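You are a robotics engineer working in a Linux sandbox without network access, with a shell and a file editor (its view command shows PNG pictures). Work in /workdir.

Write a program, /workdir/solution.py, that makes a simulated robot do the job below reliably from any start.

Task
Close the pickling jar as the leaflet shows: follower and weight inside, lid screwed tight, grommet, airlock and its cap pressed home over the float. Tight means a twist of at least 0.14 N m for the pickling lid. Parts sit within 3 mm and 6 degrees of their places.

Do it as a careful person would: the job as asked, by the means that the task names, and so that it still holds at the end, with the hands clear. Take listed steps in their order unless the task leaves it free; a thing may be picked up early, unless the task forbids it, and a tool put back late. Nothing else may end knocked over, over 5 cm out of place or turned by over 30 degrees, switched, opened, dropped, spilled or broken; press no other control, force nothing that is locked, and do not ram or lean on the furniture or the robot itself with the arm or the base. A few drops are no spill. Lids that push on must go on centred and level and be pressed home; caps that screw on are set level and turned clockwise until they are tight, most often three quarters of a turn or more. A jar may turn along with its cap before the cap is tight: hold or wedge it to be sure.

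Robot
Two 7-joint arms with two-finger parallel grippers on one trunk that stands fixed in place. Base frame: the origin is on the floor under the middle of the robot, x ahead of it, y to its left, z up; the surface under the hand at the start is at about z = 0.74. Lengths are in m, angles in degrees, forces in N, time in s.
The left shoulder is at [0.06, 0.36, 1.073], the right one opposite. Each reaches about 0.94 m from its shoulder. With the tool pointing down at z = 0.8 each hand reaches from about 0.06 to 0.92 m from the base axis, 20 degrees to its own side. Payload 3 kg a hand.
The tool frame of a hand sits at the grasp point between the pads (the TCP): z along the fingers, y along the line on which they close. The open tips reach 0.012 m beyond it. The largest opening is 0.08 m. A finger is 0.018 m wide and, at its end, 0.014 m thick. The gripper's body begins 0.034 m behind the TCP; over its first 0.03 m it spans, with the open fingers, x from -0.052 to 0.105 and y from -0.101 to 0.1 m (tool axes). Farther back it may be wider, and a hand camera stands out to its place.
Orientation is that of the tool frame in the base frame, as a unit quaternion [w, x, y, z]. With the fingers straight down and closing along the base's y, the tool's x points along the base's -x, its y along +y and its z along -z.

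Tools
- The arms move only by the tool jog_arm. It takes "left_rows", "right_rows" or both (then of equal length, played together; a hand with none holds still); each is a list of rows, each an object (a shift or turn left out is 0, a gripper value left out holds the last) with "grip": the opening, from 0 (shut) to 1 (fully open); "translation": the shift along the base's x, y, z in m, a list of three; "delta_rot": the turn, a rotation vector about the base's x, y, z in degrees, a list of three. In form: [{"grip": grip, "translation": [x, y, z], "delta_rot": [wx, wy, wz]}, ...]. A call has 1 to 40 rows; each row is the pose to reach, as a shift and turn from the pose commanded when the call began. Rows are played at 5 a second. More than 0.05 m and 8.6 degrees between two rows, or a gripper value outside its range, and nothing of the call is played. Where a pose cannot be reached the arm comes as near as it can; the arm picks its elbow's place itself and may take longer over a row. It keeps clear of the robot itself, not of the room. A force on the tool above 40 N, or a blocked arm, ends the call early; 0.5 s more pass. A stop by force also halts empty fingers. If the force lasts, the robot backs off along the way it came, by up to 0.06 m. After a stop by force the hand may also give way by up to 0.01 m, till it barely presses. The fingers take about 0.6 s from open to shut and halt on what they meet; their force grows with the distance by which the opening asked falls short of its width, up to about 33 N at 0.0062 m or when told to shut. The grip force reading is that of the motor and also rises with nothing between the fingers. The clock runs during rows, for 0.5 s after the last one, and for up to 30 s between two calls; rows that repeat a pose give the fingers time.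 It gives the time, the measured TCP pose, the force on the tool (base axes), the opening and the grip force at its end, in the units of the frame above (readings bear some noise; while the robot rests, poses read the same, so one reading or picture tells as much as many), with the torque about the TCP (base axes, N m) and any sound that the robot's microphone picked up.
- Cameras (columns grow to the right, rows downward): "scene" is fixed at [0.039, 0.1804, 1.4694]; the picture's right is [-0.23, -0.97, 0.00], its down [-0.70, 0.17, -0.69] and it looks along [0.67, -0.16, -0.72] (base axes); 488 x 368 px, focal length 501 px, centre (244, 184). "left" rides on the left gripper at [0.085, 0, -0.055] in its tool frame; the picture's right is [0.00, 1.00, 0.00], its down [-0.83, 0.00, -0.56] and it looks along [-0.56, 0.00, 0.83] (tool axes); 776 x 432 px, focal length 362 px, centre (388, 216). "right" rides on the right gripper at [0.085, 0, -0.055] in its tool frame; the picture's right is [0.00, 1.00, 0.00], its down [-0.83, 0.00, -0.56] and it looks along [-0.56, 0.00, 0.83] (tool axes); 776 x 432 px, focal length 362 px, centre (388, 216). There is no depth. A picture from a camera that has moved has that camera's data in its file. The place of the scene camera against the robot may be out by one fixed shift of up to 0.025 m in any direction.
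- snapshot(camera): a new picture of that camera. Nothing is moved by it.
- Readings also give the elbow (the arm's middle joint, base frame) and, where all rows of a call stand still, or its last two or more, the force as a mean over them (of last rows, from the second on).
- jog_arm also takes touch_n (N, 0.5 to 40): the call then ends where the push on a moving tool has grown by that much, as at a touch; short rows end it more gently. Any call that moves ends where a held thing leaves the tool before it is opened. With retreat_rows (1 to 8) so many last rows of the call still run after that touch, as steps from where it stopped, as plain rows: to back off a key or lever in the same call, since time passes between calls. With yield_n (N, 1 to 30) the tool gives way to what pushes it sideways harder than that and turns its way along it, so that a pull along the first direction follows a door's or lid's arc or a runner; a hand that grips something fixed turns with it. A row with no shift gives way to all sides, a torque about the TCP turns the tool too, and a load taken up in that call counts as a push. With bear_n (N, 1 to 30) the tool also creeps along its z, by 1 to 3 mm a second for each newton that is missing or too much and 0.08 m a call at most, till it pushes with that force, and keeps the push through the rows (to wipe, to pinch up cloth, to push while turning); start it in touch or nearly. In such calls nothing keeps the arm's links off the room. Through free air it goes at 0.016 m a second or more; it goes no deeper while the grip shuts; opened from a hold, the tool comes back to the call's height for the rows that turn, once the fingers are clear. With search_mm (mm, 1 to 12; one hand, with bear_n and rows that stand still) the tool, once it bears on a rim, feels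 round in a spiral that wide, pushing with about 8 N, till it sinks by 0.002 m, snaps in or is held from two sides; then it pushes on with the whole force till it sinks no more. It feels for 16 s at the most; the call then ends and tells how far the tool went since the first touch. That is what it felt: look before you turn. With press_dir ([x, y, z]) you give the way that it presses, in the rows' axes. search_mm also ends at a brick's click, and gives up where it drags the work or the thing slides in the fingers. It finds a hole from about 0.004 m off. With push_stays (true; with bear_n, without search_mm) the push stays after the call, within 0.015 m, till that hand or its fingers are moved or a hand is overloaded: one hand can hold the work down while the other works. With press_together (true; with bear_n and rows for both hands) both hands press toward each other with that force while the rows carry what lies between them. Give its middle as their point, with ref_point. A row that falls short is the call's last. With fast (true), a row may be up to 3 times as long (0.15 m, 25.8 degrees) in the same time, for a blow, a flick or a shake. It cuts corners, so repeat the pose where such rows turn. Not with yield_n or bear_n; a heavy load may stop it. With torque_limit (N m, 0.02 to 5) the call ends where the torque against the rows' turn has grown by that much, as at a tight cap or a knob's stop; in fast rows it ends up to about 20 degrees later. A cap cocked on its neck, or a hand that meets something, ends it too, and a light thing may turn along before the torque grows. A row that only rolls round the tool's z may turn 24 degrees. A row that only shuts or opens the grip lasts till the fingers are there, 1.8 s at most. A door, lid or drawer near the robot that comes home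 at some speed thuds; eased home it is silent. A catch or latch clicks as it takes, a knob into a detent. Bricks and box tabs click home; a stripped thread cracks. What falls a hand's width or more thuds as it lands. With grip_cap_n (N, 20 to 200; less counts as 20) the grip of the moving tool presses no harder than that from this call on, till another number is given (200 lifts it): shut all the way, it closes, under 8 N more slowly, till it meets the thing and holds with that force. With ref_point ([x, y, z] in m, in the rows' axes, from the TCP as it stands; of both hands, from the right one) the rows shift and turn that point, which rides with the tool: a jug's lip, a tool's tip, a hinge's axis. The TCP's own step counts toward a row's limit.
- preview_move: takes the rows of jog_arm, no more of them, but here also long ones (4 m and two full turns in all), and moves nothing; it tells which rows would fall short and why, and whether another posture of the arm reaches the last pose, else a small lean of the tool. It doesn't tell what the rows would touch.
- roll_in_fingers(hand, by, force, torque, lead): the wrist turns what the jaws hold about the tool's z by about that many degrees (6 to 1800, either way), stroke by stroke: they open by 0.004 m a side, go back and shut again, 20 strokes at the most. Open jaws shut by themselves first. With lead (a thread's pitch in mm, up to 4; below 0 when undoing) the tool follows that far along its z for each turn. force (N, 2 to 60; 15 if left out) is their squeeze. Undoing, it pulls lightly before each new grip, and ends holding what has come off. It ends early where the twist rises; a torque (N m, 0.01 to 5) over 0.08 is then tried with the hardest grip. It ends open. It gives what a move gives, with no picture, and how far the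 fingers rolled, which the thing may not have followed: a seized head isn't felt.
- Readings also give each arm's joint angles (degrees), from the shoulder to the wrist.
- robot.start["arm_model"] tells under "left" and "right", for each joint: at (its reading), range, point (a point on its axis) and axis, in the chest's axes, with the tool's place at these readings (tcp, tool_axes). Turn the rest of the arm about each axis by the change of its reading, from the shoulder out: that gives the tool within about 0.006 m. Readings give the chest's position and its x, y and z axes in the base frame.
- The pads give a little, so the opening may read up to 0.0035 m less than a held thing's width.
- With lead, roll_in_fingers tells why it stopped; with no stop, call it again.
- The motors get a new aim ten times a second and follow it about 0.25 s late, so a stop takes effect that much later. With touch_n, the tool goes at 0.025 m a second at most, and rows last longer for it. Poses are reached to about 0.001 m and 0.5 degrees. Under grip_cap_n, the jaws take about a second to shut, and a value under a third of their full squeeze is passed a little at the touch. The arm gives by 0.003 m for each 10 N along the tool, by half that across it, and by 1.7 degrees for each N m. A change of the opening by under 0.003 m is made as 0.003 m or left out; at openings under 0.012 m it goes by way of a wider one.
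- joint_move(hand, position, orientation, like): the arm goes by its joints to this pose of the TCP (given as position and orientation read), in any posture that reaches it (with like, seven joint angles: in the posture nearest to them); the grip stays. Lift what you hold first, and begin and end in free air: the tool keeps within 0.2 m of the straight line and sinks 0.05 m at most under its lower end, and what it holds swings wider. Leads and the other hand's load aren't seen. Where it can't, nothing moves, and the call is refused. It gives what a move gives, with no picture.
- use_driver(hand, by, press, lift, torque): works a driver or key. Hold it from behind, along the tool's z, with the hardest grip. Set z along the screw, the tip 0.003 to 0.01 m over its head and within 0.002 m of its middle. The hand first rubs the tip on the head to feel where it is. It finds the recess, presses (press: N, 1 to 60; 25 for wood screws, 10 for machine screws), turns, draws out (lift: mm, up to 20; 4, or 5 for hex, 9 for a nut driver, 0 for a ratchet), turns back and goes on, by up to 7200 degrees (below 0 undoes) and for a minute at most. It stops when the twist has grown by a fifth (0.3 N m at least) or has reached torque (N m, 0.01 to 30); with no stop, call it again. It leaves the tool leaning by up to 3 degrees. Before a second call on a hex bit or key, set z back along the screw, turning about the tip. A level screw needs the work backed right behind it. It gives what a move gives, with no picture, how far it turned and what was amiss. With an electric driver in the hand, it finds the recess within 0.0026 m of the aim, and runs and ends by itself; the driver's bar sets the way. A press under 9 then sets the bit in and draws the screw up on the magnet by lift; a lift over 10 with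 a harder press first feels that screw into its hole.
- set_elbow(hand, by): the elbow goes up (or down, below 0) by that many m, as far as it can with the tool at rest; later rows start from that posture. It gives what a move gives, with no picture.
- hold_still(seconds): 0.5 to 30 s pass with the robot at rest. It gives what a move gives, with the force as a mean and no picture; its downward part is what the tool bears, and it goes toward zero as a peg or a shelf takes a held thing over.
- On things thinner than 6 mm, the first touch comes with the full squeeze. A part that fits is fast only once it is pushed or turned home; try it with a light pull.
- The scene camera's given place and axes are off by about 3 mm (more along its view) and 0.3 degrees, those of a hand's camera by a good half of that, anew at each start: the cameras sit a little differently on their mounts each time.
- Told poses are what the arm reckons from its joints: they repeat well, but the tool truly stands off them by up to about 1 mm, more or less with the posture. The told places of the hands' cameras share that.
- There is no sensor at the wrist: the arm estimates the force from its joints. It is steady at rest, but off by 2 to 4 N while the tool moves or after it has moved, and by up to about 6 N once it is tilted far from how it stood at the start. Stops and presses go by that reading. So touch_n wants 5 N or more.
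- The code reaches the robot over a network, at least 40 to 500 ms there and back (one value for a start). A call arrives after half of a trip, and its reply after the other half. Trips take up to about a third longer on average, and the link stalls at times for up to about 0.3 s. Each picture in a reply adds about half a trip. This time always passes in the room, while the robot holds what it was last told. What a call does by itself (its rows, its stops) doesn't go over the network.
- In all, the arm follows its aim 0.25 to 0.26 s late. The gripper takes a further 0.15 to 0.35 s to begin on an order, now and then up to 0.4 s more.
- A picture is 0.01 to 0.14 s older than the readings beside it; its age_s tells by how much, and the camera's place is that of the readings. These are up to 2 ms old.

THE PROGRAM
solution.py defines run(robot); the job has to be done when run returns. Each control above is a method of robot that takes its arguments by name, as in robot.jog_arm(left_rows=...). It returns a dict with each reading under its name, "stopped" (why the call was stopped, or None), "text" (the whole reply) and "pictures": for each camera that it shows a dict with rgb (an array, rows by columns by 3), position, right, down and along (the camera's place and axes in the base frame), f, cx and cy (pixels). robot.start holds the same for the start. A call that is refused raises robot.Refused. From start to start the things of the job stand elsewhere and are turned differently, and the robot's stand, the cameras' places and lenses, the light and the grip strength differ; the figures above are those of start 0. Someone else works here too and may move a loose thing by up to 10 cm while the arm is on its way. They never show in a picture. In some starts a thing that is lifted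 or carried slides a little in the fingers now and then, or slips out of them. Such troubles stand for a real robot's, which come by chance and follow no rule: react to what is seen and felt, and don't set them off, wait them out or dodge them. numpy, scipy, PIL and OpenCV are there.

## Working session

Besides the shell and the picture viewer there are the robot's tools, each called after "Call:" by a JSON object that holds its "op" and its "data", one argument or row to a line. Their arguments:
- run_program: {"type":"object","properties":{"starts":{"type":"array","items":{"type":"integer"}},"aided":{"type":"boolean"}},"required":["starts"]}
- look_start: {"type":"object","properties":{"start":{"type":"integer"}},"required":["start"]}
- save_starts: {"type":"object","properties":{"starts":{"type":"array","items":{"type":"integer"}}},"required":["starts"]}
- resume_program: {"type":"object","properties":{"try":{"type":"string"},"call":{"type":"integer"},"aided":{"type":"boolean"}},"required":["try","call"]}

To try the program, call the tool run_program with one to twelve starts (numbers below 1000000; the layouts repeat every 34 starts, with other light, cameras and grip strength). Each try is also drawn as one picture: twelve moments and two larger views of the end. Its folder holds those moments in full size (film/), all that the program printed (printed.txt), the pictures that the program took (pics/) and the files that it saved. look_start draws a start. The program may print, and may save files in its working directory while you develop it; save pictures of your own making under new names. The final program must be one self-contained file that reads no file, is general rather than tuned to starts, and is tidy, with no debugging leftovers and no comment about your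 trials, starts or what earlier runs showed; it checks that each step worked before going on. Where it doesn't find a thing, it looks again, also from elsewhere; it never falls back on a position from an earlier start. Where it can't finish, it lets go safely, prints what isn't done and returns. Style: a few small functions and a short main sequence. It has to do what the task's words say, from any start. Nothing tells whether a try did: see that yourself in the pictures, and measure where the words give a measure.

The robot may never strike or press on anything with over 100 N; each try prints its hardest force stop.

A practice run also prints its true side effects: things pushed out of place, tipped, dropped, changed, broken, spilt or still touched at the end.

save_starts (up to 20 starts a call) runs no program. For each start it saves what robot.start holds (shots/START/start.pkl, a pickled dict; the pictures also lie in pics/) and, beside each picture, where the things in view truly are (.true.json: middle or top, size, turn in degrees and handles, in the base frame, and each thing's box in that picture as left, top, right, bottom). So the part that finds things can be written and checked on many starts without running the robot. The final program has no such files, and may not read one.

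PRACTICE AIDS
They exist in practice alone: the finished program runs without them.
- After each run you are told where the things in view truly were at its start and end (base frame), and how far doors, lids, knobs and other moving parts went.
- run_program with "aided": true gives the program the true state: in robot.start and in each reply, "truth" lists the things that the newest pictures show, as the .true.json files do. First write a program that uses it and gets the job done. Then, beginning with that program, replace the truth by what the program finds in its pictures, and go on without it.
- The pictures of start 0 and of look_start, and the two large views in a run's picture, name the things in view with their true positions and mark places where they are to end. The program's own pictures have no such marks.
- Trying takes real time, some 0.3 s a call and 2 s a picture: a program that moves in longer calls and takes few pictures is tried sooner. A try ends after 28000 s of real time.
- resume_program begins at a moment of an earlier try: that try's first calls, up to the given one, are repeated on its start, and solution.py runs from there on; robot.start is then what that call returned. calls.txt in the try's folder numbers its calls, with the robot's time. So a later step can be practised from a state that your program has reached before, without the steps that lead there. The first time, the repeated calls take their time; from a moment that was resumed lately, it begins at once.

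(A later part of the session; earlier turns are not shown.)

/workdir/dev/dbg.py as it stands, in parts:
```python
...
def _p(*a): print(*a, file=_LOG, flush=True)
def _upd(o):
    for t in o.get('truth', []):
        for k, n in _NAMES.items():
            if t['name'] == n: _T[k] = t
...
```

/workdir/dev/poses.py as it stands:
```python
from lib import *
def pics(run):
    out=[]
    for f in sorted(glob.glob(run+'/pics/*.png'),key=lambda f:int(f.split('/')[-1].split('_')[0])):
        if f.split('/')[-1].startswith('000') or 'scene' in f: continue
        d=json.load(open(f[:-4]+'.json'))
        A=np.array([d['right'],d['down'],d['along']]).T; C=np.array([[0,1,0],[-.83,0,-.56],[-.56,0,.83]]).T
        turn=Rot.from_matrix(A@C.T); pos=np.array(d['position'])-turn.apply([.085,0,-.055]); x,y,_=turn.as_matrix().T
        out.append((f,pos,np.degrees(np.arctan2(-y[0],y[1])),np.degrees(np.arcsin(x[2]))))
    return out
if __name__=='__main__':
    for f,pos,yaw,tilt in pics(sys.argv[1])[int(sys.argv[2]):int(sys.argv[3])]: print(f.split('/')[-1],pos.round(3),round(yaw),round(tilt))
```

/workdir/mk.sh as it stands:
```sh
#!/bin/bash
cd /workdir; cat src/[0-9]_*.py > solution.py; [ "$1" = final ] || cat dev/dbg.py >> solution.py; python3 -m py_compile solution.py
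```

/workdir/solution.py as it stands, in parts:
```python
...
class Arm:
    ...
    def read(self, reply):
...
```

```bash
cd /workdir; cat src/5_*.py
```

```text
# ---------------------------------------------------------------- taking and leaving

def hover(bench, name, foot, grasp):
    """Bring the open hand over a thing."""
    gap, arm, yaw, tilt = grasp
    if gap < 0:
        raise Trouble(f'no hand can get at the {name}')
    bench.use(arm).face(foot, yaw, tilt)
    arm.travel(grasp_point(name, foot, yaw, tilt) + 0.05 * UP, yaw, tilt, opening_for(name))


def seize(name, foot, grasp):
    """Come down on a thing and grip it; the soft grommet only so far that it pushes back."""
    _, arm, yaw, tilt = grasp
    width = PARTS[name].grip[0] / 1000
    if not arm.lower(grasp_point(name, foot, yaw, tilt), yaw, tilt):
        raise Trouble(f'the fingers did not get down to the {name}')
    for opening in (width - 0.004, width - 0.007) if name == 'grommet' else (0,):
        arm.grip(opening, 200 if name in ('jar', 'lid') else 20)
        if arm.pinch > 2 and abs(arm.width - width) < 0.007:
            return
    raise Trouble(f'the fingers missed the {name}')


def take(bench, name, grasp):
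    """Look at the thing from close by, grip it and lift it a little."""
    arm, bench.handled = grasp.arm, name
    hover(bench, name, bench.feet[name], grasp)
    if not bench.locate(name, [arm.look()], bench.feet[name]):
        raise Trouble(f'the {name} is not where it was')
    foot = bench.feet[name]
    seize(name, foot, grasp)
    arm.hold = Hold(name, arm.turn.inv().apply(foot - arm.pos), grasp.tilt, foot)
    arm.rise(arm.pos[2] + 0.015, step=0.008)


def check_hold(arm, view):
    """Measure how the part sits in the fingers now. False if it can't be made out."""
    name, offset, tilt, _ = arm.hold
    upright = arm.turn * attitude(0, tilt).inv()
    soft = name == 'grommet'
    squeeze = min((1000 * arm.width + 0.8) / PARTS[name].grip[0], 1) if soft else 1
    seen = clearest((match(name, [view], arm.pos + arm.turn.apply(offset), (play, 1.5, 8, 9), upright, squeeze)
                     for play in ((0, 6) if soft else (6,))), margin=0.25)
    if seen.clarity < 0.4 and seen.colour < 0.05:
        arm.hold = None
        raise Trouble(f'the {name} is no longer in the fingers')
    if seen.clarity > 0.5:
        lean = (upright.inv() * seen.turn).as_rotvec(degrees=True)[1]
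        arm.hold = arm.hold._replace(offset=arm.turn.inv().apply(seen.foot - arm.pos), tilt=tilt - lean)
    return seen.clarity > 0.5


def feel_in(arm, place, yaw, depth):
    """Lower the held thing till it touches; if that is on the rim of its hole, feel round. True if it went in."""
    def on_rim():
        return arm.pos[2] - arm.placing(place, yaw)[0][2] > (RIM * depth or 0.01)

    if arm.lower(*arm.placing(place + (depth + 0.003) * UP, yaw)):
        arm.move(*arm.placing(place - 0.002 * UP, yaw), step=0.002, touch_n=6)
    if on_rim():
        arm.jog([{}] * 3, bear_n=8, search_mm=3, press_dir=list(-UP))
    return not on_rim()


def set_down(bench, arm, foot, yaw):
    name = arm.hold.name
    if name == 'jar':
        arm.move(*arm.placing(foot + 0.015 * UP, yaw), step=0.008, touch_n=15)
    else:
        arm.face(foot, *arm.placing(foot, yaw)[1:])
        arm.travel(*arm.placing(foot + 0.04 * UP, yaw))
        check_hold(arm, arm.look())
    if not feel_in(arm, foot, yaw, BLOCK_HEIGHT - BLOCK_FLOOR if name == 'airlock' else 0):
        raise Trouble(f'the {name} does not come down to rest')
    arm.let_go()
    bench.feet[name] = foot


def put_back(bench, arm):
    """Leave the held thing where it came from, or as near to there as can be."""
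    name, _, _, origin = arm.hold
    pos, _, tilt = arm.placing(0 * UP, 0)
    lift = UP * (pos[2] - grasp_point(name, 0 * UP, 0, tilt)[2] + ROOM)
    for foot in bench.places(name, origin):
        yaw = bench.landing(name, foot + lift, arm, arm.bearing(foot) + arm.sideways, tilt)
        if yaw is not None:
            return set_down(bench, bench.use(arm), foot, yaw)
    raise Trouble(f'there is no free place for the {name}')


def shift(bench, name, grasp, foot, yaw):
    take(bench, name, grasp)
    set_down(bench, grasp.arm, foot, yaw)


def clear_way(bench):
    """Move things till an upright hand can use each of them when its turn comes."""
    for _ in range(8):
        plans = (bench.plan_shift(name, room) for name in ORDER if name in bench.feet for room in (0.014, 0.008))
        plan = next(filter(None, plans), None)
        if not plan:
            break
        shift(bench, *plan)


# ---------------------------------------------------------------- setting things right

def look_round(bench, name, middle):
    """Pictures of a part from up to four sides, each from as low as there is room."""
    arm, views = max(bench.arms, key=lambda arm: arm.slack(middle) + 0.03 * arm.calibrated), []
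    for yaw in arm.bearing(middle) + np.linspace(*arm.rolls, 4):
        for tilt, height in product(TILTS, np.arange(0, 0.2, 0.02)):
            if bench.gap(name, middle + UP * (height + 0.04), arm, yaw, tilt) > 2 * ROOM:
                hover(bench, name, middle + UP * height, Grasp(0, arm, yaw, tilt))
                views.append(arm.look())
                break
    return views


def inspect(bench, name, overview, last_axis):
    """Look closely at a part. Returns how it lies, unless it stands on the table or over its seat."""
    views = look_round(bench, name, bench.seek(name, overview))
    views += overview if len(views) < 2 else []
    seen = match_fallen(name, views, bench.seek(name, views), last_axis)
    if seen.clarity < 0.25 or seen.colour < 0.2:
        raise Trouble(f'the {name} is not to be found')
    bench.feet.pop(name, None)
    lean = np.degrees(np.arccos(np.clip(seen.turn.apply(UP)[2], -1, 1)))
    height = seen.foot[2] - underside(name, lean) - TABLE
    if lean < 1 and height < 0.009:
        bench.feet[name] = resting(name, seen.foot)
    elif lean > 1 or name != ORDER[len(bench.stack)] or apart(seen.foot, bench.feet['jar']) > 0.007:
        return seen._replace(foot=seen.foot - UP * height * (height < 0.006))
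    return None


def stand_up(bench, name, seen):
    """Grip a fallen part and tip it toward upright; if it is hemmed in, make room instead. Returns its new axis."""
    def upright(grasp):
        x, _, z = attitude(grasp.yaw, grasp.tilt).inv().apply(axis)
        return np.degrees(np.arctan2(x, -z))

    def merit(grasp):
        left = max(upright(grasp) - 55, -25 - upright(grasp), 0) + 0.05 * abs(grasp.tilt)
        return min(grasp.gap, ROOM), 200 * min(grasp.gap, 0.03) - left - 200 * skew(grasp.yaw, axis) ** 2

    axis = seen.turn.apply(UP)
    pad = seen.foot + 0.7 * size(name)[1] * axis
    floor = bench.floor(name, pad)
    foot = np.array([*pad[:2], max(pad[2], floor + 0.011) - PARTS[name].grip[1] / 1000])
    scene = bench.imagine(feet={**bench.feet, name: foot}, fallen={name: axis})
    if floor == TABLE and (plan := scene.plan_shift(name, 0.014) or scene.plan_shift(name, 0.008)):
        shift(bench, *plan)
        return UP
    grasp = max(scene.grasps(name, foot, bench.arms, (*TILTS, -25)), key=merit)
    if axis[2] < -0.9:  # held toward the side that will rise, it can be tipped farther
        foot += attitude(grasp.yaw).apply([np.clip(grasp.gap, 0, 0.006), 0, 0])
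    arm, bench.handled = grasp.arm, name
    hover(bench, name, foot, grasp)
    seize(name, foot, grasp)
    offset = arm.turn.inv().apply(seen.foot - arm.pos) * [1, 0, 1]
    arm.hold = Hold(name, offset, upright(grasp), bench.clearing(name, arm))
    put_back(bench, arm)
    return (arm.turn * attitude(0, upright(grasp)).inv()).apply(UP)


def recover(bench):
    """Get the hands free, look at everything anew, and stand up the part last handled if it has fallen."""
    name, axis = bench.handled, UP
    if not bench.arm.hold:
        bench.arm.let_go()
    for _ in range(8):
        views = bench.survey()
        holder = next((arm for arm in bench.arms if arm.hold), None)
        if holder:
            put_back(bench, holder)
        elif name not in (None, *bench.stack) and (seen := inspect(bench, name, views, axis)):
            axis = stand_up(bench, name, seen)
        else:
            return
    raise Trouble(f'the {name} does not stay upright')


# ---------------------------------------------------------------- working over the jar

def view_jar(bench, arm, name, roll):
    """A picture of the jar from a little to its side, high enough for this part to pass under the hand."""
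    jar = bench.feet['jar']
    yaw, above = arm.bearing(jar) + roll, bench.seat(name) + UP * (entry(name) + size(name)[1] + 0.035)
    aside = above - attitude(yaw).apply([0.025, 0, 0])
    if apart(bench.use(arm).pos, jar) > 0.1 and not arm.hold:
        arm.face(jar, yaw, 0)
    arm.travel(aside if arm.slack(aside) > 0 else above, yaw, opening=None if arm.hold else 0.08)
    view = arm.look()
    if not bench.locate('jar', [view], jar):
        raise Trouble('the jar is not where it was')
    return view


def calibrate(bench, arm, name):
    """Find out once how the camera sits on its hand, by looking at the jar from four sides."""
    if arm.calibrated:
        return
    rows, values = [], []
    for roll in np.linspace(*arm.rolls, 4):
        view = view_jar(bench, arm, name, roll)
        rows.extend(np.c_[-arm.turn.as_matrix(), np.eye(3)[:, :2]])
        values.extend(match('jar', [view], bench.feet['jar'], (4, 4, 3, 0), load=bench.loads()[0]).foot - UP * TABLE)
    solution = np.linalg.lstsq(rows, values, rcond=None)[0]
    if abs(rows @ solution - values).max() > 0.003:
        raise Trouble('the views of the jar disagree')
    arm.correction, arm.calibrated = solution[:3], True
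    bench.feet['jar'] = resting('jar', solution[3:])


def line_up(bench, arm, name):
    """Measure the held part and its place in one picture. Returns the place."""
    view, base = view_jar(bench, arm, name, arm.sideways), PARTS[name].base
    if not check_hold(arm, view):
        raise Trouble(f'the {name} has shifted in the fingers')
    seen = match(base, [view], bench.seat(base), (4, 4, 0, 0))
    if seen.clarity < 0.5:
        raise Trouble(f'the {base} is not to be seen')
    return seen.foot + bench.seat(name) - bench.seat(base)


def drop_in(arm, place, yaw, depth):
    """Lower the held part till the finger tips are just over the rim round it. True if nothing was in its way."""
    pos, yaw, tilt = arm.placing(place, yaw)
    return arm.lower(np.array([*pos[:2], place[2] + depth + TIP + 0.002]), yaw, tilt, approach=0.024)


def put_on(bench, name):
    """Fetch a part, bring it into its place as far as the fingers can follow, and let it go."""
    grasp = bench.best_grasp(name, bench.builders())
    arm = grasp.arm
    take(bench, name, grasp)
    for _ in range(3):
        place = line_up(bench, arm, name)
        if (feel_in if name in FASTENING else drop_in)(arm, place, arm.yaw, entry(name)):
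            del bench.feet[name]
            return arm.let_go()
        arm.rise(arm.pos[2] + 0.03, step=0.008)
    raise Trouble(f'the {name} does not go in')


def find_on_jar(bench, arm, name):
    """The foot of a part that was left on the jar, from two sides."""
    views = [view_jar(bench, arm, name, roll) for roll in (0, arm.sideways)]
    seen = match(name, views, bench.seat(name) + entry(name) / 2 * UP, (7, 7, 500 * entry(name) + 3, 0))
    if seen.clarity < 0.5 or seen.colour < 0.3:
        raise Trouble(f'the {name} is not to be seen')
    return seen.foot


def felt_twist(arm):
    """The twist that the fingers hold: what the wrist's reading loses when they open."""
    held = arm.twist
    arm.grip(0.08)
    return held - arm.twist


def screw(bench, arm, name, foot):
    """One clockwise stroke, bearing down to hold the jar. True once the lid takes a firm twist step after step."""
    first, *yaws = arm.bearing(foot) + np.arange(arm.rolls[1], arm.rolls[0], -15)
    pos, loose = grasp_point(name, foot, first, 0), 360 * (foot[2] - bench.seat(name)[2] - 0.0007) / PITCH
    twists = []
    arm.travel(pos + 0.03 * UP, first, opening=0.08)
    if not arm.lower(pos, first, 0):
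        raise Trouble('the fingers did not get down to the lid')
    for yaw in yaws:
        if arm.width > 0.07:
            arm.grip(0)
        arm.go(arm.pos, yaw, 0, dwell=3, bear_n=25)
        if first - yaw > loose:
            twists.append(felt_twist(arm))
        if sum(twists[-3:]) > 0.6:
            break
    arm.let_go()
    return sum(twists[-3:]) > 0.6


def press(bench, arm, name, foot):
    """Push on the part with the finger tips, a little harder each time. True once it has snapped home."""
    top, yaw, snaps = foot + UP * (size(name)[1] + TIP), arm.yaw, PUSH_FITS.index(name) + 1
    arm.travel(top + 0.025 * UP, yaw, opening=0.02 if name == 'airlock' else 0)
    if arm.lower(top + 0.004 * UP, yaw, 0):
        arm.move(top - 0.012 * UP, yaw, 0, step=0.002, touch_n=6)
    way = 0.12 * unit((arm.shoulder - top) * [1, 1, 0]) - UP  # a loaded hand gives outward
    for depth in np.arange(0.005, 0.024, 0.002):
        if bench.snaps() >= snaps or arm.jog([{'translation': list(t * depth * way)} for t in (0.5, 1, 1, 0.5, 0)]):
            break
    arm.rise(arm.pos[2] + 0.035, step=0.008)
    return bench.snaps() >= snaps


FASTENING = dict(lid=screw, grommet=press, airlock=press, cap=press)


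def secure(bench, name):
    """Look at a part on the jar and work on it till it is down in its seat and fast."""
    fast, bench.handled = name not in FASTENING, name
    for _ in range(7):
        arm = bench.builders()[0]
        foot = find_on_jar(bench, arm, name)
        proud = foot[2] - bench.seat(name)[2]
        if fast and proud < 0.003:
            return
        if name in FASTENING and proud < RIM * entry(name):
            fast = FASTENING[name](bench, arm, name, foot)
        else:
            bench.feet[name] = foot
            put_on(bench, name)
    raise Trouble(f'the {name} does not go home')


# ---------------------------------------------------------------- the job

def install(bench, name):
    """Get one part into its place, starting afresh after any trouble. True if it is there."""
    for attempt in range(10):
        try:
            if attempt or not bench.feet:
                recover(bench)
            for arm in bench.reaching(ROOM):
                calibrate(bench, arm, name)
            clear_way(bench)
            for arm in reversed(bench.builders()):
                calibrate(bench, arm, name)
            if name in bench.feet:
                put_on(bench, name)
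            secure(bench, name)
            bench.stack.append(name)
            return True
        except Trouble as trouble:
            print(f'Trouble with the {name}: {trouble}')
    return False


def lay_down(bench, arm):
    """Leave the held thing on a free stretch of table, however it sits in the fingers."""
    foot = bench.clearing(arm.hold.name, arm)
    yaw = arm.bearing(foot)
    bench.use(arm).face(foot, yaw, 0)
    arm.travel(foot + UP * (size(arm.hold.name).sum() + TIP), yaw)
    arm.move(foot + UP * TIP, step=0.005, touch_n=6)
    arm.let_go()


def withdraw(bench):
    """Put down what is held and take the hands away."""
    for arm in bench.arms:
        try:
            if arm.hold:
                lay_down(bench, arm)
            elif arm is bench.arm:
                arm.let_go()
            arm.park()
        except Trouble as trouble:
            print(f'The {arm.side} hand is not clear: {trouble}')


def run(robot):
    bench = Bench(robot)
    done = all(install(bench, name) for name in ORDER[1:])
    withdraw(bench)
    print('The jar is closed.' if done else 'Not done: ' + ', '.join(ORDER[len(bench.stack):]))
```

```bash
cd /workdir; ls dev runs | head -150; cat dev/scenes.py; cat dev/ik.py; cat dev/plan.py; cat dev/dbg.py
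```

```text
dev:
__pycache__
ba.py
ba2.py
base.py
brief.sh
close.py
col.py
crop.py
ctx.sh
d1.py
d2.py
dbg.py
draw.py
dz.py
e1.py
e2.py
e3.py
e4.py
ed.py
fall.py
fl.py
fl2.py
fl3.py
fl4.py
hand.py
ik.py
lean.py
lib.py
m1.py
m2.py
m3.py
mkx.sh
mlib.py
mont.py
motion.py
mstat.py
oval.py
p20.py
plan.py
poses.py
reach.py
rz.py
scenes
scenes.py
sheet.py
sol.py
stat.py
study.py
sum.sh
sv.py
t_base.py
t_fall.py
t_hand.py
t_jar.py
t_leaf.py
t_seek.py
t_seek2.py
t_spot.py
t_stack.py
t_stack2.py
t_table.py
t_wb.py
tab.py
truth.py
vision.py
x1.py
x2.py
x20.py
x21.py
x30.py
x31.py
x32.py
x33.py
x34.py
xs.sh
ys.sh
zoom.py
zs.py

runs:
002_start1
004_start0
005_start18
005_start26
005_start6
006_start18
006_start26
006_start6
007_start31
008_start31
009_start17
010_start17
011_start17
012_start17
013_start34
013_start42
013_start58
014_start40
014_start48
014_start49
014_start51
014_start60
015_start51
016_start51
017_start0
017_start10
017_start13
017_start3
017_start5
017_start8
018_start10
019_start10
020_start10
021_start10
022_start10
023_start10
024_start10
025_start10
026_start10
027_start10
028_start5
029_start10
030_start10
031_start10
032_start8
033_start0
033_start13
033_start3
033_start8
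034_start0
035_start0
036_start0
037_start0
037_start1
037_start12
037_start13
037_start20
037_start22
037_start25
037_start29
037_start3
037_start33
037_start5
037_start8
038_start0
038_start13
038_start20
038_start22
038_start29
"""Benches built from the first survey of real runs."""
from poses import *
import os
def scene(run):
    s=int(run.split('start')[-1]); b=Bench(Fake(s)); P=pics(run)[:4]
    views=[load_view(f) for f,*_ in P]
    b.inland,b.leaflet=find_table(views),find_leaflet(views)
    ok=all([b.locate(n,views) for n in VIVID_FIRST])
    b.block=resting('block',b.feet['airlock'])
    return dict(inland=b.inland,leaflet=b.leaflet,feet=b.feet,block=b.block,ok=ok)
def bench_of(layout_or_run):
    d=pickle.load(open(f'/workdir/dev/scenes/{layout_or_run}.pkl','rb')); b=Bench(Fake(int(str(layout_or_run).split('start')[-1])))
    b.inland,b.leaflet,b.feet,b.block=d['inland'],d['leaflet'],dict(d['feet']),d['block']
    return b
if __name__=='__main__':
    os.makedirs('/workdir/dev/scenes',exist_ok=True)
    runs={int(r.split('start')[-1])%34:r for r in sorted(glob.glob('/workdir/runs/049_*')+glob.glob('/workdir/runs/05[345]_*'))}
    for k in sorted(runs)[int(sys.argv[1])::2]:
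        d=scene(runs[k]); pickle.dump(d,open(f'/workdir/dev/scenes/{k}.pkl','wb'))
        c=GRID[d['inland']>0]; print(k,runs[k][-12:],d['ok'],'table x',c[:,0].min().round(2),c[:,0].max().round(2),'y',c[:,1].min().round(2),c[:,1].max().round(2),flush=True)
from lib import *
from scipy.optimize import least_squares
s=pickle.load(open('/workdir/shots/3/start.pkl','rb')); m=s['arm_model']['left']
at=np.array(m['at']); P=np.array(m['point']); A=np.array(m['axis']); rng=np.array(m['range']); chest=np.array(s['chest position'])
R0=Rot.from_quat(np.roll(s['left_orientation'],-1)); tcp=np.array(m['tcp'])
def fk(q):
    p=tcp.copy(); R=R0
    for i in range(6,-1,-1):
        r=Rot.from_rotvec(A[i]/np.linalg.norm(A[i])*np.radians(q[i]-at[i])); p=P[i]+r.apply(p-P[i]); R=r*R
    return p+chest,R
def ik(pos,turn,q0):
    def f(q):
        p,R=fk(q); return np.r_[(p-pos)*1000,(R*turn.inv()).as_rotvec(degrees=True),0.01*q[2],0.001*(q-q0)]
    r=least_squares(f,np.clip(q0,rng[:,0]+6,rng[:,1]-6),bounds=(rng[:,0]+5,rng[:,1]-5)); return r.x,np.abs(r.fun[:6]).max()
if __name__=='__main__':
    arm=Arm(Fake(3),'left'); print(arm.rolls, arm.sense, arm.pan)
    for tilt in (62,-25):
      for z in (0.77,1.03):
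        for rad in (0.4,0.55,0.7):
            out=[]
            for roll in (-180,-135,-90,-45,0,45,90):
                pos=arm.shoulder*[1,1,0]+[rad,0,z]
                q,e=ik(pos,attitude(roll,tilt),np.array([0,20,0,100,0,70,arm.sense*roll]))
                out.append(('ok ' if e<0.5 else 'NO ')+'%4d %4d %4d %4d'%tuple(q[[2,4,5,6]]))
            print(tilt,z,rad,' | '.join(out))
from lib import *
def make(s):
    T=layout(s); b=Bench(Fake(s))
    b.feet={n:resting(n,T[n]['centre']) for n in ORDER}
    b.block=resting('block',T['airlock']['centre'])
    a=np.radians(T['leaflet']['yaw']+270); f=np.array([np.cos(a),np.sin(a)])
    b.leaflet=(np.array(T['leaflet']['centre'][:2])+0.096*f,f)
    xs=[p[0] for p in b.feet.values()]; ys=[p[1] for p in b.feet.values()]
    b.inland=np.minimum(GRID[...,0]-(min(xs)-0.05),(max(ys)+0.05)-GRID[...,1])
    return b
def sim(b, disturb=None):
    out=[]; ok=True
    for k,name in enumerate(ORDER[1:]):
        if disturb and disturb[0]==k: out.append(disturb[1](b))
        for _ in range(8):
            plan=next(filter(None,(b.plan_shift(n,r) for n in ORDER if n in b.feet for r in (0.014,0.008))),None)
            if not plan: break
            n,g,foot,yaw=plan
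            out.append(f'<{n} {apart(foot,b.feet[n])*1000:.0f}mm {g.arm.side[0]} t{g.tilt} g{g.gap*1000:.0f} dy{yaw-g.yaw:.0f}>')
            b.feet[n]=foot; b.arm=g.arm
        try: g=b.best_grasp(name,b.builders())
        except Trouble: out.append('NO BUILDER'); return False,out
        g.arm.calibrated=True; b.arm=g.arm
        out.append(f'{name[:3]} {g.arm.side[0]}{g.gap*1000:.0f}'+('!!' if g.gap<0 else '!' if g.gap<ROOM else ''))
        ok&=g.gap>0
        del b.feet[name]; b.stack.append(name)
    return ok,out
if __name__=='__main__':
    for s in map(int,sys.argv[1:]):
        t=time.time(); ok,out=sim(make(s)); print(s,'ok ' if ok else 'BAD',f'{time.time()-t:.0f}s',' '.join(out),flush=True)


# ======== development wrapper ========
import pickle as _pickle, time as _time, traceback as _tb
_LOG = open('log.txt', 'w'); _T = {}; _N = [0]; _PIC = []
_NAMES = dict(jar='pickling jar', follower='pickle follower', weight='pickling weight', lid='pickling lid', grommet='rubber grommet', airlock='airlock', float='airlock float', cap='airlock cap', block='drying block')
def _p(*a): print(*a, file=_LOG, flush=True)
def _upd(o):
    for t in o.get('truth', []):
        for k, n in _NAMES.items():
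            if t['name'] == n: _T[k] = t
class _Robot:
    def __init__(s, r): s._r, s.start, s.Refused = r, r.start, r.Refused; _upd(r.start)
    def __getattr__(s, f):
        def call(**k):
            o = getattr(s._r, f)(**k); _N[0] += 1; _upd(o)
            extra = [l for l in o['text'].split('\n') if not l.startswith(('clock', 'left_', 'right_', 'chest', 'stops so far')) and 'joints allow' not in l]
            if f == 'snapshot': _p(f'#{_N[0]} snap', o.get('heard') or ''); return o
            if f == 'hold_still' and not extra: return o
            side = 'right' if 'right_rows' in k or k.get('hand') == 'right' else 'left'
            g = lambda key: o[f'{side}_{key}']
            m = Rot.from_quat(np.roll(g('orientation'), -1)).as_matrix()
            opts = {a: b for a, b in k.items() if 'rows' not in a} if f != 'joint_move' else 'SWING'
            _p(f'#{_N[0]} {o["clock"]:.1f} {side[0]} {g("position")} yaw {np.degrees(np.arctan2(-m[0,1], m[1,1])):.1f} tilt {np.degrees(np.arcsin(m[2,0])):.1f},{np.degrees(np.arcsin(m[2,1])):.1f} F {g("force")} Tz {g("wrist_torque")[2]} w {g("width")} g {g("grasp_force")} E {np.round(g("elbow"), 2).tolist()} J {np.round(g("joint angles")).astype(int).tolist()}', opts or '', *[e[:260] for e in extra])
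            return o
        return call
def _wrap(name, show=None):
    f = globals().get(name)
    if f is None: return
    def g(*a, **k):
        if not show: _p('>>', name, *[x for x in a if isinstance(x, str)], *[f'gap {x.gap*1000:.0f} {x.arm.side} yaw {x.yaw:.0f} tilt {x.tilt}' for x in a if isinstance(x, Grasp)])
        try: r = f(*a, **k)
        except Trouble as t:
            if not getattr(t, 'seen', 0): _p('!! TROUBLE', name, t); t.seen = 1
            raise
        if show: show(r, *a, **k)
        return r
    globals()[name] = g
    for k, v in FASTENING.items():
        if v is f: FASTENING[k] = g
def _match(r, name, views, foot, spread, turn=Rot.identity(), squeeze=1, load=()):
    if _QUIET[0]: return
    t = _T.get(name); tr = ''
    if t: tr = f" | truth err {np.round((r.foot + r.turn.apply(UP * size(name)[1] / 2) - t['centre']) * 1000, 1)} tilt {t['tilt']}"
    _p(f'     match {name}{"+%s@%s" % load[-1] if load else ""} x{len(views)} s{spread[0]} {np.round(r.foot, 4)} d {np.round(turn.inv().apply(r.foot - foot) * 1000, 1)} lean {(turn.inv() * r.turn).as_rotvec(degrees=True)[1]:.1f} clar {r.clarity:.2f} col {r.colour:.2f}{tr}')
_wrap('match', _match)
_seek = Bench.seek
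def _seek2(b, name, views):
    r = _seek(b, name, views); _p(f'     seek {name} x{len(views)} {np.round(r, 3)} truth', _T.get(name)); return r
Bench.seek = _seek2
_QUIET = [0]
_mf = match_fallen
def match_fallen(name, views, middle, last):
    _QUIET[0] = 1; r = _mf(name, views, middle, last); _QUIET[0] = 0
    _p('     fallen', np.round(r.turn.as_euler('YZY', degrees=True) if 0 else r.turn.apply(UP), 2)); _match(r, name, views, middle, (0,), r.turn); return r
_wrap('find_leaflet', lambda r, *a: _p('     leaflet', r))
for _f in 'install calibrate take set_down put_back line_up drop_in feel_in put_on find_on_jar screw press recover withdraw look_round stand_up inspect shift hand_over lay_down'.split(): _wrap(_f)
_wrap('felt_twist', lambda r, arm: _p(f'     twist {r:.2f} jar', _T.get('jar', {}).get('yaw'), 'lid', _T.get('lid', {}).get('yaw')))
_wrap('calibrate', lambda r, b, arm, name: _p('     correction', np.round(arm.correction * 1000, 2)))
_print = print
def print(*a, **k):
    if 'file' in k or not str(a[0]).startswith('Trouble'): _print(*a, **k)
    if 'file' not in k: _p('PRINT', *a)
_run = run
def run(robot):
    try: _run(_Robot(robot))
    except Exception as e: _p(_tb.format_exc()); _print('CRASH', repr(e)); raise SystemExit(1) from None
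    _p('END', {k: (t['centre'], t['tilt']) for k, t in _T.items()})
```

```bash
cd /workdir; for s in 216 233; do echo == $s; ls runs/055_start$s; cat runs/055_start$s/printed.txt | head -40; wc -l runs/055_start$s/calls.txt; done; head -60 runs/055_start233/calls.txt; nproc; free -g
```

```text
== 216
calls.txt
film
film.png
pics
printed.txt
solution.py
Trouble with the follower: the follower is not where it was
Trouble with the float: the float slipped out of the fingers
Trouble with the float: the float does not stay upright
Trouble with the float: the float does not stay upright
Trouble with the float: the float does not stay upright
Trouble with the float: the float does not stay upright
Trouble with the float: the float does not stay upright
Trouble with the float: the float does not stay upright
Trouble with the float: the float does not stay upright
Trouble with the float: the float does not stay upright
Trouble with the float: the float slipped out of the fingers
Not done: float, cap
5179 runs/055_start216/calls.txt
== 233
calls.txt
film
film.png
pics
printed.txt
solution.py
Trouble with the follower: the left hand did not get to its place
Trouble with the follower: the left hand did not get to its place
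Trouble with the follower: the left hand did not get to its place
Trouble with the follower: the follower is not where it was
Trouble with the follower: no hand can get at the follower
Trouble with the follower: no hand can get at the follower
Trouble with the follower: no hand can get at the follower
Trouble with the follower: no hand can get at the follower
Trouble with the follower: no hand can get at the follower
Trouble with the follower: no hand can get at the follower
Not done: follower, weight, lid, grommet, airlock, float, cap
404 runs/055_start233/calls.txt
1 1.1 s jog_arm
2 2.9 s jog_arm
3 5.4 s joint_move
4 6.7 s jog_arm
5 8.6 s joint_move
6 9.9 s hold_still
7 10.2 s snapshot
8 13.3 s joint_move
9 14.6 s hold_still
10 14.9 s snapshot
11 17.6 s joint_move
12 18.9 s hold_still
13 19.2 s snapshot
14 21.8 s joint_move
15 23.2 s hold_still
16 23.5 s snapshot
17 35.8 s joint_move
18 39.5 s joint_move
19 41.3 s jog_arm
20 45.5 s jog_arm
21 46.9 s hold_still
22 47.2 s snapshot
23 51.7 s jog_arm
24 53.0 s hold_still
25 53.4 s snapshot
26 57.9 s jog_arm
27 59.2 s hold_still
28 59.5 s snapshot
29 64.1 s jog_arm
30 65.4 s hold_still
31 65.8 s snapshot
32 97.3 s jog_arm
33 98.8 s jog_arm
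34 103.5 s joint_move
35 108.6 s joint_move
36 111.2 s jog_arm
37 120.2 s jog_arm
38 121.6 s hold_still
39 121.9 s snapshot
40 124.7 s jog_arm
41 125.9 s jog_arm
42 127.0 s jog_arm
43 128.0 s jog_arm
44 130.2 s jog_arm
45 131.4 s jog_arm
46 134.1 s jog_arm
47 136.2 s jog_arm
48 141.1 s jog_arm
49 142.2 s jog_arm
50 145.7 s jog_arm
51 147.0 s hold_still
52 147.4 s snapshot
53 151.0 s joint_move
54 152.3 s hold_still
55 152.7 s snapshot
56 155.4 s joint_move
57 156.7 s hold_still
58 157.0 s snapshot
59 159.8 s joint_move
60 161.2 s hold_still
2
               total        used        free      shared  buff/cache   available
Mem:               3           0           3           0           0           3
Swap:              0           0           0
```

```bash
cd /workdir; python3 - <<'E'
s=open('dev/dbg.py').read()
s=s.replace("""            o = getattr(s._r, f)(**k); _N[0] += 1; _upd(o)
""","""            if _N[0] >= _MAX[0]: raise SystemExit(0)
            try: o = getattr(s._r, f)(**k)
            except s.Refused as e: _p('REFUSED', f, {a: np.round(b, 3).tolist() if not isinstance(b, str) else b for a, b in k.items() if 'rows' not in a}, str(e)[:600]); raise
            _N[0] += 1; _upd(o)
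""").replace("_PIC = []","_PIC = []; _MAX = [10 ** 9]")
open('dev/dbg.py','w').write(s)
E
./mk.sh; echo "_MAX[0] = 100" >> solution.py; cat dev/lib.py; cat dev/poses.py; cat dev/x34.py; cat dev/mkx.sh
```

```text
import sys, re, json, glob, pickle, time, numpy as np, cv2
sys.path.insert(0,'/workdir/dev')
exec(''.join(open(f).read() for f in sorted(glob.glob('/workdir/src/[0-9]_*.py'))))
from truth import layout
class Fake:
    class Refused(Exception): pass
    def __init__(s, n): s.start = pickle.load(open(f'/workdir/shots/{n % 34}/start.pkl','rb'))
def load_view(f, corr=np.zeros(3), hidden=None):
    d=json.load(open(f[:-4]+'.json')); d['rgb']=cv2.imread(f)[...,::-1]
    if hidden is None:
        A=np.array([d['right'],d['down'],d['along']]).T; C=np.array([[0,1,0],[-.83,0,-.56],[-.56,0,.83]]).T
        turn=Rot.from_matrix(A@C.T); pos=np.array(d['position'])-turn.apply([.085,0,-.055])
        hidden=[pos+turn.apply(p) for p in fingers(0.08)]
    return View(d,corr,hidden)
def parse(run):
    """Per picture: file, context, correction, pose, and the matches logged after it."""
    pics=[f for f in sorted(glob.glob(run+'/pics/*.png'),key=lambda f:int(f.split('/')[-1].split('_')[0])) if not f.split('/')[-1].startswith('000')]
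    nums=lambda s: np.array(re.findall(r'-?\d+\.?\d*(?:e[-+]?\d+)?',s),float)
    out=[]; ctx=''; corr={'l':np.zeros(3),'r':np.zeros(3)}; last=None
    for l in open(run+'/log.txt'):
        if l.startswith('>>'): ctx=l[3:].strip()
        elif ' snap' in l[:12]:
            if len(out)>=len(pics): break
            out.append(dict(f=pics[len(out)],ctx=ctx,corr=corr[last['side']].copy(),matches=[],**last))
        elif l.startswith('#') and ' yaw ' in l and "'seconds'" not in l:
            last=dict(side=l.split()[2],pos=nums(re.search(r'\[(.*?)\]',l)[1]),yaw=float(re.search(r'yaw (\S+)',l)[1]),tilt=float(re.search(r'tilt (\S+?),',l)[1]),w=float(re.search(r' w (\S+)',l)[1]))
        elif 'correction' in l: corr[last['side']]=nums(l)/1000
        elif l.strip().startswith('match') and out and 'truth' in l:
            br=re.findall(r'\[([^\]]*)\]',l); out[-1]['matches'].append((l.split()[1],nums(br[0]),nums(br[0])-nums(br[2])/1000))
    return out
def view_of(p):
    turn=attitude(p['yaw'],p['tilt'])
    return load_view(p['f'],turn.apply(p['corr']),[p['pos']+turn.apply(x) for x in fingers(p['w'])])
from lib import *
def pics(run):
    out=[]
    for f in sorted(glob.glob(run+'/pics/*.png'),key=lambda f:int(f.split('/')[-1].split('_')[0])):
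        if f.split('/')[-1].startswith('000') or 'scene' in f: continue
        d=json.load(open(f[:-4]+'.json'))
        A=np.array([d['right'],d['down'],d['along']]).T; C=np.array([[0,1,0],[-.83,0,-.56],[-.56,0,.83]]).T
        turn=Rot.from_matrix(A@C.T); pos=np.array(d['position'])-turn.apply([.085,0,-.055]); x,y,_=turn.as_matrix().T
        out.append((f,pos,np.degrees(np.arctan2(-y[0],y[1])),np.degrees(np.arcsin(x[2]))))
    return out
if __name__=='__main__':
    for f,pos,yaw,tilt in pics(sys.argv[1])[int(sys.argv[2]):int(sys.argv[3])]: print(f.split('/')[-1],pos.round(3),round(yaw),round(tilt))


def flipped(name, seen):
    return seen._replace(foot=seen.foot + seen.turn.apply(UP * size(name)[1]), turn=seen.turn * Rot.from_euler('y', 180, degrees=True))


def run(robot):
    """Experiment: turn a part over with the program's own moves, then have it set right."""
    bench = Bench(robot)
    recover(bench)
    for arm in bench.reaching(ROOM): calibrate(bench, arm, 'follower')
    k = int(round(robot.start['truth'][0]['centre'][0] * 1000))
    for name in [('lid', 'cap', 'lid', 'float', 'lid', 'grommet')[k % 6]]:
        try:
            _p('==== CASE', name)
            axis = -UP
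            for _ in range(4):
                seen = inspect(bench, name, bench.survey(), -axis) or Match(bench.feet.pop(name), Rot.identity(), 1, 1, 1)
                if seen.turn.apply(UP)[2] < -0.9: break
                axis = stand_up(bench, name, flipped(name, seen))
            _p('==== TIPPED', _T.get(name))
            bench.handled = name
            recover(bench)
            _p('==== RESULT', name, _T.get(name))
        except Trouble as t:
            _p('==== FAILED', name, t, _T.get(name))
            try:
                recover(bench); _p('==== RESULT', name, _T.get(name))
            except Trouble: break
    withdraw(bench)
#!/bin/bash
# usage: mkx.sh experiment.py  -> solution.py = src + experiment (redefines run) + logger
cd /workdir; cat src/[0-9]_*.py > solution.py
python3 - >> solution.py <<'P'
import pickle
s=pickle.load(open('/workdir/shots/3/start.pkl','rb'))
print('_MODEL =', repr(s['arm_model']))
P
cat "$1" dev/dbg.py >> solution.py; python3 -m py_compile solution.py
```

Call:
{"op": "run_program", "data": {
  "starts": [233]
}}

```text
start 233: the program ran to its end; ended at 296 s after 102 calls; force stops 0; side effects: none; picture: runs/056_start233/film.png
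truly, at the start (base frame, m): pickling jar middle [0.697, -0.116, 0.81], turned 16.0 degrees; pickle follower middle [0.846, -0.026, 0.755], turned 112.0 degrees; pickling weight middle [0.633, -0.006, 0.749], turned -172.0 degrees; airlock float middle [0.691, -0.235, 0.755], turned -178.0 degrees; pickling lid middle [0.744, 0.039, 0.751], turned 34.0 degrees; rubber grommet middle [0.791, -0.164, 0.749], turned -97.0 degrees; airlock middle [0.52, -0.04, 0.777], turned 169.0 degrees; airlock cap middle [0.59, 0.081, 0.746], turned 60.0 degrees; pickling jar leaflet middle [0.644, -0.38, 0.873], turned -175.0 degrees; drying block middle [0.52, -0.04, 0.75], turned 169.0 degrees
truly, at the end (base frame, m): pickling jar middle [0.697, -0.116, 0.81], turned 16.0 degrees; pickle follower middle [0.846, -0.026, 0.755], turned 111.0 degrees; pickling weight middle [0.633, -0.006, 0.749], turned -172.0 degrees; airlock float middle [0.691, -0.235, 0.755], turned -178.0 degrees; pickling lid middle [0.744, 0.039, 0.751], turned 34.0 degrees; rubber grommet middle [0.791, -0.164, 0.749], turned -97.0 degrees; airlock middle [0.52, -0.04, 0.777], turned 169.0 degrees; airlock cap middle [0.59, 0.081, 0.746], turned 60.0 degrees; drying block middle [0.52, -0.04, 0.75], turned 169.0 degrees; pickling jar leaflet middle [0.644, -0.38, 0.873], turned -175.0 degrees
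```

```bash
cd /workdir; cut -c1-420 runs/056_start233/log.txt | sed -n 30,110p
```

```text
#19 38.1 r [0.702, -0.1422, 1.0298] yaw -78.1 tilt -0.1,-0.2 F [0.6, -3.0, 0.7] Tz -0.23 w 0.0799 g 0.1 E [0.26, -0.3, 1.32] J [15, 25, 4, 90, -2, 65, 98] 
#20 42.4 r [0.7016, -0.1411, 0.9448] yaw -78.1 tilt -0.2,-0.0 F [0.9, -1.3, 0.7] Tz -0.04 w 0.0799 g 0.0 E [0.28, -0.29, 1.31] J [16, 30, 4, 95, -3, 55, 99] {'touch_n': 15}
#22 snap 
     match jar x1 s12 [ 0.6975 -0.1137  0.74  ] d [0.6 3.3 0. ] lean 0.0 clar 0.61 col 0.69
     match jar+follower@108 x1 s12 [ 0.6975 -0.1137  0.74  ] d [0.6 3.3 0. ] lean 0.0 clar 0.51 col 0.69
     match jar+follower@111 x1 s12 [ 0.6975 -0.1137  0.74  ] d [0.6 3.3 0. ] lean 0.0 clar 0.48 col 0.69
     match jar+follower@114 x1 s12 [ 0.6975 -0.1137  0.74  ] d [0.6 3.3 0. ] lean 0.0 clar 0.50 col 0.69
     match jar x1 s4 [ 0.6975 -0.1135  0.7404] d [-0.   0.2  0.4] lean 0.0 clar 0.62 col 0.69
#23 48.3 r [0.7213, -0.1058, 0.9447] yaw 18.3 tilt -0.0,0.0 F [1.5, -2.9, -0.2] Tz -0.02 w 0.0799 g 0.0 E [0.31, -0.31, 1.28] J [6, 37, 19, 86, -13, 59, 10] 
#25 snap 
     match jar x1 s12 [ 0.6959 -0.1158  0.74  ] d [-1.6 -2.1  0. ] lean 0.0 clar 0.72 col 0.62
     match jar+follower@108 x1 s12 [ 0.6959 -0.1158  0.74  ] d [-1.6 -2.1  0. ] lean 0.0 clar 0.57 col 0.62
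     match jar+follower@111 x1 s12 [ 0.6959 -0.1158  0.74  ] d [-1.6 -2.1  0. ] lean 0.0 clar 0.60 col 0.62
     match jar+follower@114 x1 s12 [ 0.6958 -0.1159  0.74  ] d [-1.8 -2.2  0. ] lean 0.0 clar 0.60 col 0.62
     match jar x1 s4 [ 0.6957 -0.1159  0.7409] d [-0.2 -0.1  0.9] lean 0.0 clar 0.75 col 0.61
#26 54.2 r [0.6865, -0.0929, 0.9451] yaw 114.1 tilt 0.3,0.1 F [3.6, -1.4, -1.0] Tz 0.04 w 0.0799 g 0.1 E [0.3, -0.34, 1.29] J [-7, 36, 37, 94, -25, 59, -76] 
#28 snap 
     match jar x1 s12 [ 0.6981 -0.1174  0.74  ] d [ 2.2 -1.6  0. ] lean 0.0 clar 0.89 col 0.56
     match jar+follower@108 x1 s12 [ 0.6981 -0.1174  0.74  ] d [ 2.2 -1.6  0. ] lean 0.0 clar 0.70 col 0.56
     match jar+follower@111 x1 s12 [ 0.6981 -0.1174  0.74  ] d [ 2.2 -1.6  0. ] lean 0.0 clar 0.71 col 0.56
     match jar+follower@114 x1 s12 [ 0.6981 -0.1174  0.74  ] d [ 2.1 -1.7  0. ] lean 0.0 clar 0.73 col 0.56
     match jar x1 s4 [ 0.6982 -0.1177  0.741 ] d [ 0.1 -0.3  1. ] lean 0.0 clar 0.93 col 0.55
#29 60.1 r [0.6758, -0.1294, 0.9454] yaw -150.0 tilt 0.1,0.0 F [1.7, -0.4, 0.4] Tz -0.05 w 0.0799 g 0.1 E [0.31, -0.4, 1.28] J [-25, 40, 54, 99, -37, 60, -168] 
#31 snap 
     match jar x1 s12 [ 0.6996 -0.1146  0.74  ] d [1.5 2.8 0. ] lean 0.0 clar 0.71 col 0.67
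     match jar+follower@108 x1 s12 [ 0.6996 -0.1146  0.74  ] d [1.5 2.8 0. ] lean 0.0 clar 0.55 col 0.67
     match jar+follower@111 x1 s12 [ 0.6996 -0.1146  0.74  ] d [1.5 2.8 0. ] lean 0.0 clar 0.57 col 0.67
     match jar+follower@114 x1 s12 [ 0.6996 -0.1146  0.74  ] d [1.5 2.8 0. ] lean 0.0 clar 0.59 col 0.67
     match jar x1 s4 [ 0.6997 -0.1145  0.7406] d [0.1 0.1 0.6] lean 0.0 clar 0.72 col 0.66
     correction [-2.12 -0.27  0.72]
>> shift follower gap 12 left yaw -215 tilt 38
>> take follower gap 12 left yaw -215 tilt 38
#32 84.5 r [0.6754, -0.13, 1.0298] yaw -150.3 tilt 0.1,0.0 F [0.3, -1.3, -0.7] Tz 0.08 w 0.0799 g 0.1 E [0.28, -0.39, 1.31] J [-27, 34, 59, 95, -31, 69, -171] 
#33 86.1 r [0.6196, -0.1507, 1.0932] yaw -150.3 tilt 0.2,0.1 F [2.1, -0.8, 0.7] Tz -0.11 w 0.0799 g 0.0 E [0.21, -0.39, 1.36] J [-42, 19, 70, 105, -20, 69, -176] 
#34 90.8 r [0.2499, -0.4202, 1.3029] yaw -0.3 tilt -0.0,-0.2 F [2.0, -2.0, -0.2] Tz 0.0 w 0.0799 g 0.2 E [-0.16, -0.29, 1.31] J [-17, -58, 0, 130, 0, 109, -17] SWING
#35 95.9 l [0.6579, 0.0438, 1.137] yaw 145.0 tilt 38.0,-0.2 F [-0.8, 1.9, 1.2] Tz -0.18 w 0.0799 g 0.0 E [0.17, 0.32, 1.38] J [-6, 6, 34, 117, 4, 20, -191] SWING
#36 98.5 l [0.8414, -0.0237, 1.0297] yaw 144.6 tilt 37.9,0.3 F [-0.9, -0.1, 1.2] Tz -0.13 w 0.0275 g 0.1 E [0.34, 0.28, 1.21] J [9, 51, 26, 65, -20, 30, -182] 
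#37 107.6 l [0.8421, -0.0239, 0.8228] yaw 144.6 tilt 38.0,0.2 F [0.5, -0.5, 2.2] Tz -0.08 w 0.0275 g 0.0 E [0.37, 0.26, 1.1] J [13, 71, 20, 59, -21, 15, -183] {'touch_n': 15}
#39 snap 
     match follower x1 s12 [ 0.8483 -0.0272  0.74  ] d [ 4.8 -2.1  0. ] lean 0.0 clar 1.29 col 0.84
#40 112.0 l [0.846, -0.0256, 0.7836] yaw 145.1 tilt 38.0,-0.1 F [0.3, -0.1, 2.6] Tz 0.02 w 0.0275 g 0.0 E [0.37, 0.25, 1.06] J [15, 79, 20, 50, -21, 16, -184] {'touch_n': 7}
#41 113.2 l [0.8473, -0.0258, 0.7794] yaw 145.1 tilt 38.0,-0.1 F [0.3, -0.8, 3.1] Tz -0.05 w 0.0275 g 0.1 E [0.37, 0.25, 1.05] J [15, 80, 20, 49, -21, 16, -184] {'touch_n': 7}
#42 114.3 l [0.8463, -0.026, 0.7739] yaw 144.4 tilt 38.1,-0.1 F [-0.6, -1.7, 1.7] Tz 0.13 w 0.0275 g 0.1 E [0.37, 0.25, 1.05] J [15, 81, 20, 48, -21, 16, -185] {'touch_n': 7}
#43 115.3 l [0.8463, -0.0258, 0.7729] yaw 145.1 tilt 37.9,0.4 F [-0.9, -0.8, 2.7] Tz 0.07 w 0.0275 g 0.1 E [0.37, 0.25, 1.05] J [15, 81, 20, 48, -21, 16, -185] {'touch_n': 7}
#44 117.5 l [0.8463, -0.0259, 0.773] yaw 145.1 tilt 37.9,0.4 F [-0.8, -0.8, 2.7] Tz 0.09 w 0.0112 g 17.6 E [0.37, 0.25, 1.05] J [15, 81, 20, 48, -21, 16, -185] {'grip_cap_n': 20}
#45 118.7 l [0.847, -0.0261, 0.7876] yaw 144.9 tilt 37.7,-0.3 F [-0.1, -0.5, -0.9] Tz -0.05 w 0.0112 g 17.7 E [0.37, 0.25, 1.06] J [15, 78, 20, 50, -21, 17, -184] 
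>> set_down
#46 121.3 l [0.8464, -0.0264, 1.0292] yaw 145.1 tilt 37.7,0.2 F [-0.3, -0.6, 0.7] Tz -0.06 w 0.0112 g 18.0 E [0.35, 0.27, 1.21] J [11, 53, 24, 62, -18, 31, -183] 
#47 123.5 l [0.7933, -0.0001, 1.0933] yaw 145.2 tilt 37.8,0.1 F [-1.3, 0.1, -0.5] Tz -0.05 w 0.0112 g 18.0 E [0.3, 0.3, 1.29] J [4, 36, 28, 82, -16, 28, -182] 
REFUSED joint_move {'hand': 'left', 'position': [0.465, -0.004, 1.137], 'orientation': [-0.292, -0.418, 0.848, -0.144], 'like': [41.933, 0.0, 0.0, 110.0, 0.0, 70.0, 94.358]} it found no way there; nothing moved
#48 128.5 l [0.6378, -0.0021, 1.1135] yaw -88.4 tilt 38.0,-0.3 F [1.3, 0.0, 2.2] Tz 0.35 w 0.0112 g 17.4 E [0.29, 0.15, 1.18] J [44, 56, -8, 28, -25, 120, -58]  left hand out of reach, approached as far as the arm can: row 18 (row 18: the arm is stretched; short by 0.008 m and 7.0 degrees)
#49 129.7 l [0.637, -0.0018, 1.113] yaw -88.0 tilt 37.9,-0.3 F [0.6, -0.4, 1.9] Tz 0.33 w 0.0112 g 17.5 E [0.29, 0.15, 1.17] J [44, 58, -9, 24, -24, 121, -59]  left hand out of reach, approached as far as the arm can: row 1 (row 1: the arm is stretched; short by 0.005 m and 7.0 degrees)
!! TROUBLE set_down the left hand did not get to its place
PRINT Trouble with the follower: the left hand did not get to its place
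>> recover
REFUSED joint_move {'hand': 'left', 'position': [0.4, 0.02, 1.2], 'orientation': [-0.086, 0.13, 0.988, 0.011], 'like': [45.0, 0.0, 0.0, 110.0, 0.0, 70.0, 30.0]} it found no way there; nothing moved
#50 133.1 l [0.3994, 0.0203, 1.2003] yaw -14.8 tilt 9.9,-0.0 F [-0.7, 0.3, -0.9] Tz -0.06 w 0.0112 g 17.8 E [0.08, 0.34, 1.4] J [46, -9, -3, 108, 4, 90, 28] 
#52 snap 
#53 138.5 l [0.4199, 0.0398, 1.2] yaw -89.9 tilt 21.9,0.1 F [-0.6, -1.2, 1.5] Tz 0.05 w 0.0112 g 17.6 E [0.1, 0.31, 1.39] J [32, -4, 15, 103, -14, 97, -42] SWING
#55 snap 
#56 142.8 l [0.6398, 0.0195, 1.1704] yaw -90.1 tilt 22.0,-0.3 F [-2.2, 0.7, 2.9] Tz -0.05 w 0.0112 g 17.9 E [0.25, 0.19, 1.28] J [48, 36, -20, 53, -7, 104, -61] SWING
#58 snap 
#59 147.1 l [0.6199, 0.1501, 1.1694] yaw -140.0 tilt 15.0,0.1 F [0.3, -1.4, 1.0] Tz 0.2 w 0.0112 g 18.3 E [0.15, 0.32, 1.39] J [33, 2, -9, 104, -14, 68, -111] SWING
#61 snap 
     leaflet (array([ 0.639, -0.284]), array([-0.10452846,  0.9945219 ]))
     match float x4 s12 [ 0.6886 -0.2338  0.74  ] d [-1.4  2.2  0. ] lean 0.0 clar 0.69 col 0.42
     match cap x4 s12 [0.5887 0.0823 0.74  ] d [0.7 0.3 0. ] lean 0.0 clar 1.60 col 0.88
     match grommet x4 s12 [ 0.7896 -0.161   0.74  ] d [0.6 0.  0. ] lean 0.0 clar 0.81 col 0.39
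     match lid x4 s12 [0.7428 0.0403 0.74  ] d [1.8 0.3 0. ] lean 0.0 clar 0.90 col 0.78
     match weight x4 s12 [ 0.6313 -0.005   0.74  ] d [1.3 0.  0. ] lean 0.0 clar 1.09 col 0.70
     match jar x4 s35 [ 0.6972 -0.1173  0.74  ] d [-4.8  4.7  0. ] lean 0.0 clar 0.37 col 0.48
     match jar+follower@108 x4 s35 [ 0.6961 -0.114   0.74  ] d [-5.9  8.   0. ] lean 0.0 clar 0.33 col 0.47
     match jar+follower@111 x4 s35 [ 0.6967 -0.1143  0.74  ] d [-5.3  7.7  0. ] lean 0.0 clar 0.32 col 0.47
     match jar+follower@114 x4 s35 [ 0.6972 -0.1168  0.74  ] d [-4.8  5.2  0. ] lean 0.0 clar 0.32 col 0.48
     match airlock x4 s12 [ 0.5188 -0.039   0.744 ] d [-0.2  2.   0. ] lean 0.0 clar 0.82 col 0.65
>> put_back
>> set_down
#62 157.3 l [0.6582, 0.0436, 1.1371] yaw 144.8 tilt 37.9,-0.3 F [-0.7, -1.0, 1.2] Tz 0.1 w 0.0112 g 18.0 E [0.17, 0.33, 1.38] J [-9, 7, 38, 117, 3, 21, -190] SWING
#63 159.8 l [0.8458, -0.0255, 1.0303] yaw 144.8 tilt 38.1,0.4 F [-0.6, 0.0, 2.3] Tz -0.24 w 0.0112 g 17.3 E [0.35, 0.27, 1.21] J [10, 52, 25, 63, -18, 31, -183] 
#64 169.3 l [0.8457, -0.0261, 0.812] yaw 144.9 tilt 38.5,-0.0 F [-1.1, 0.4, 2.5] Tz -0.17 w 0.0112 g 18.1 E [0.37, 0.26, 1.08] J [13, 74, 21, 55, -23, 16, -182] {'touch_n': 15}
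#66 snap 
```

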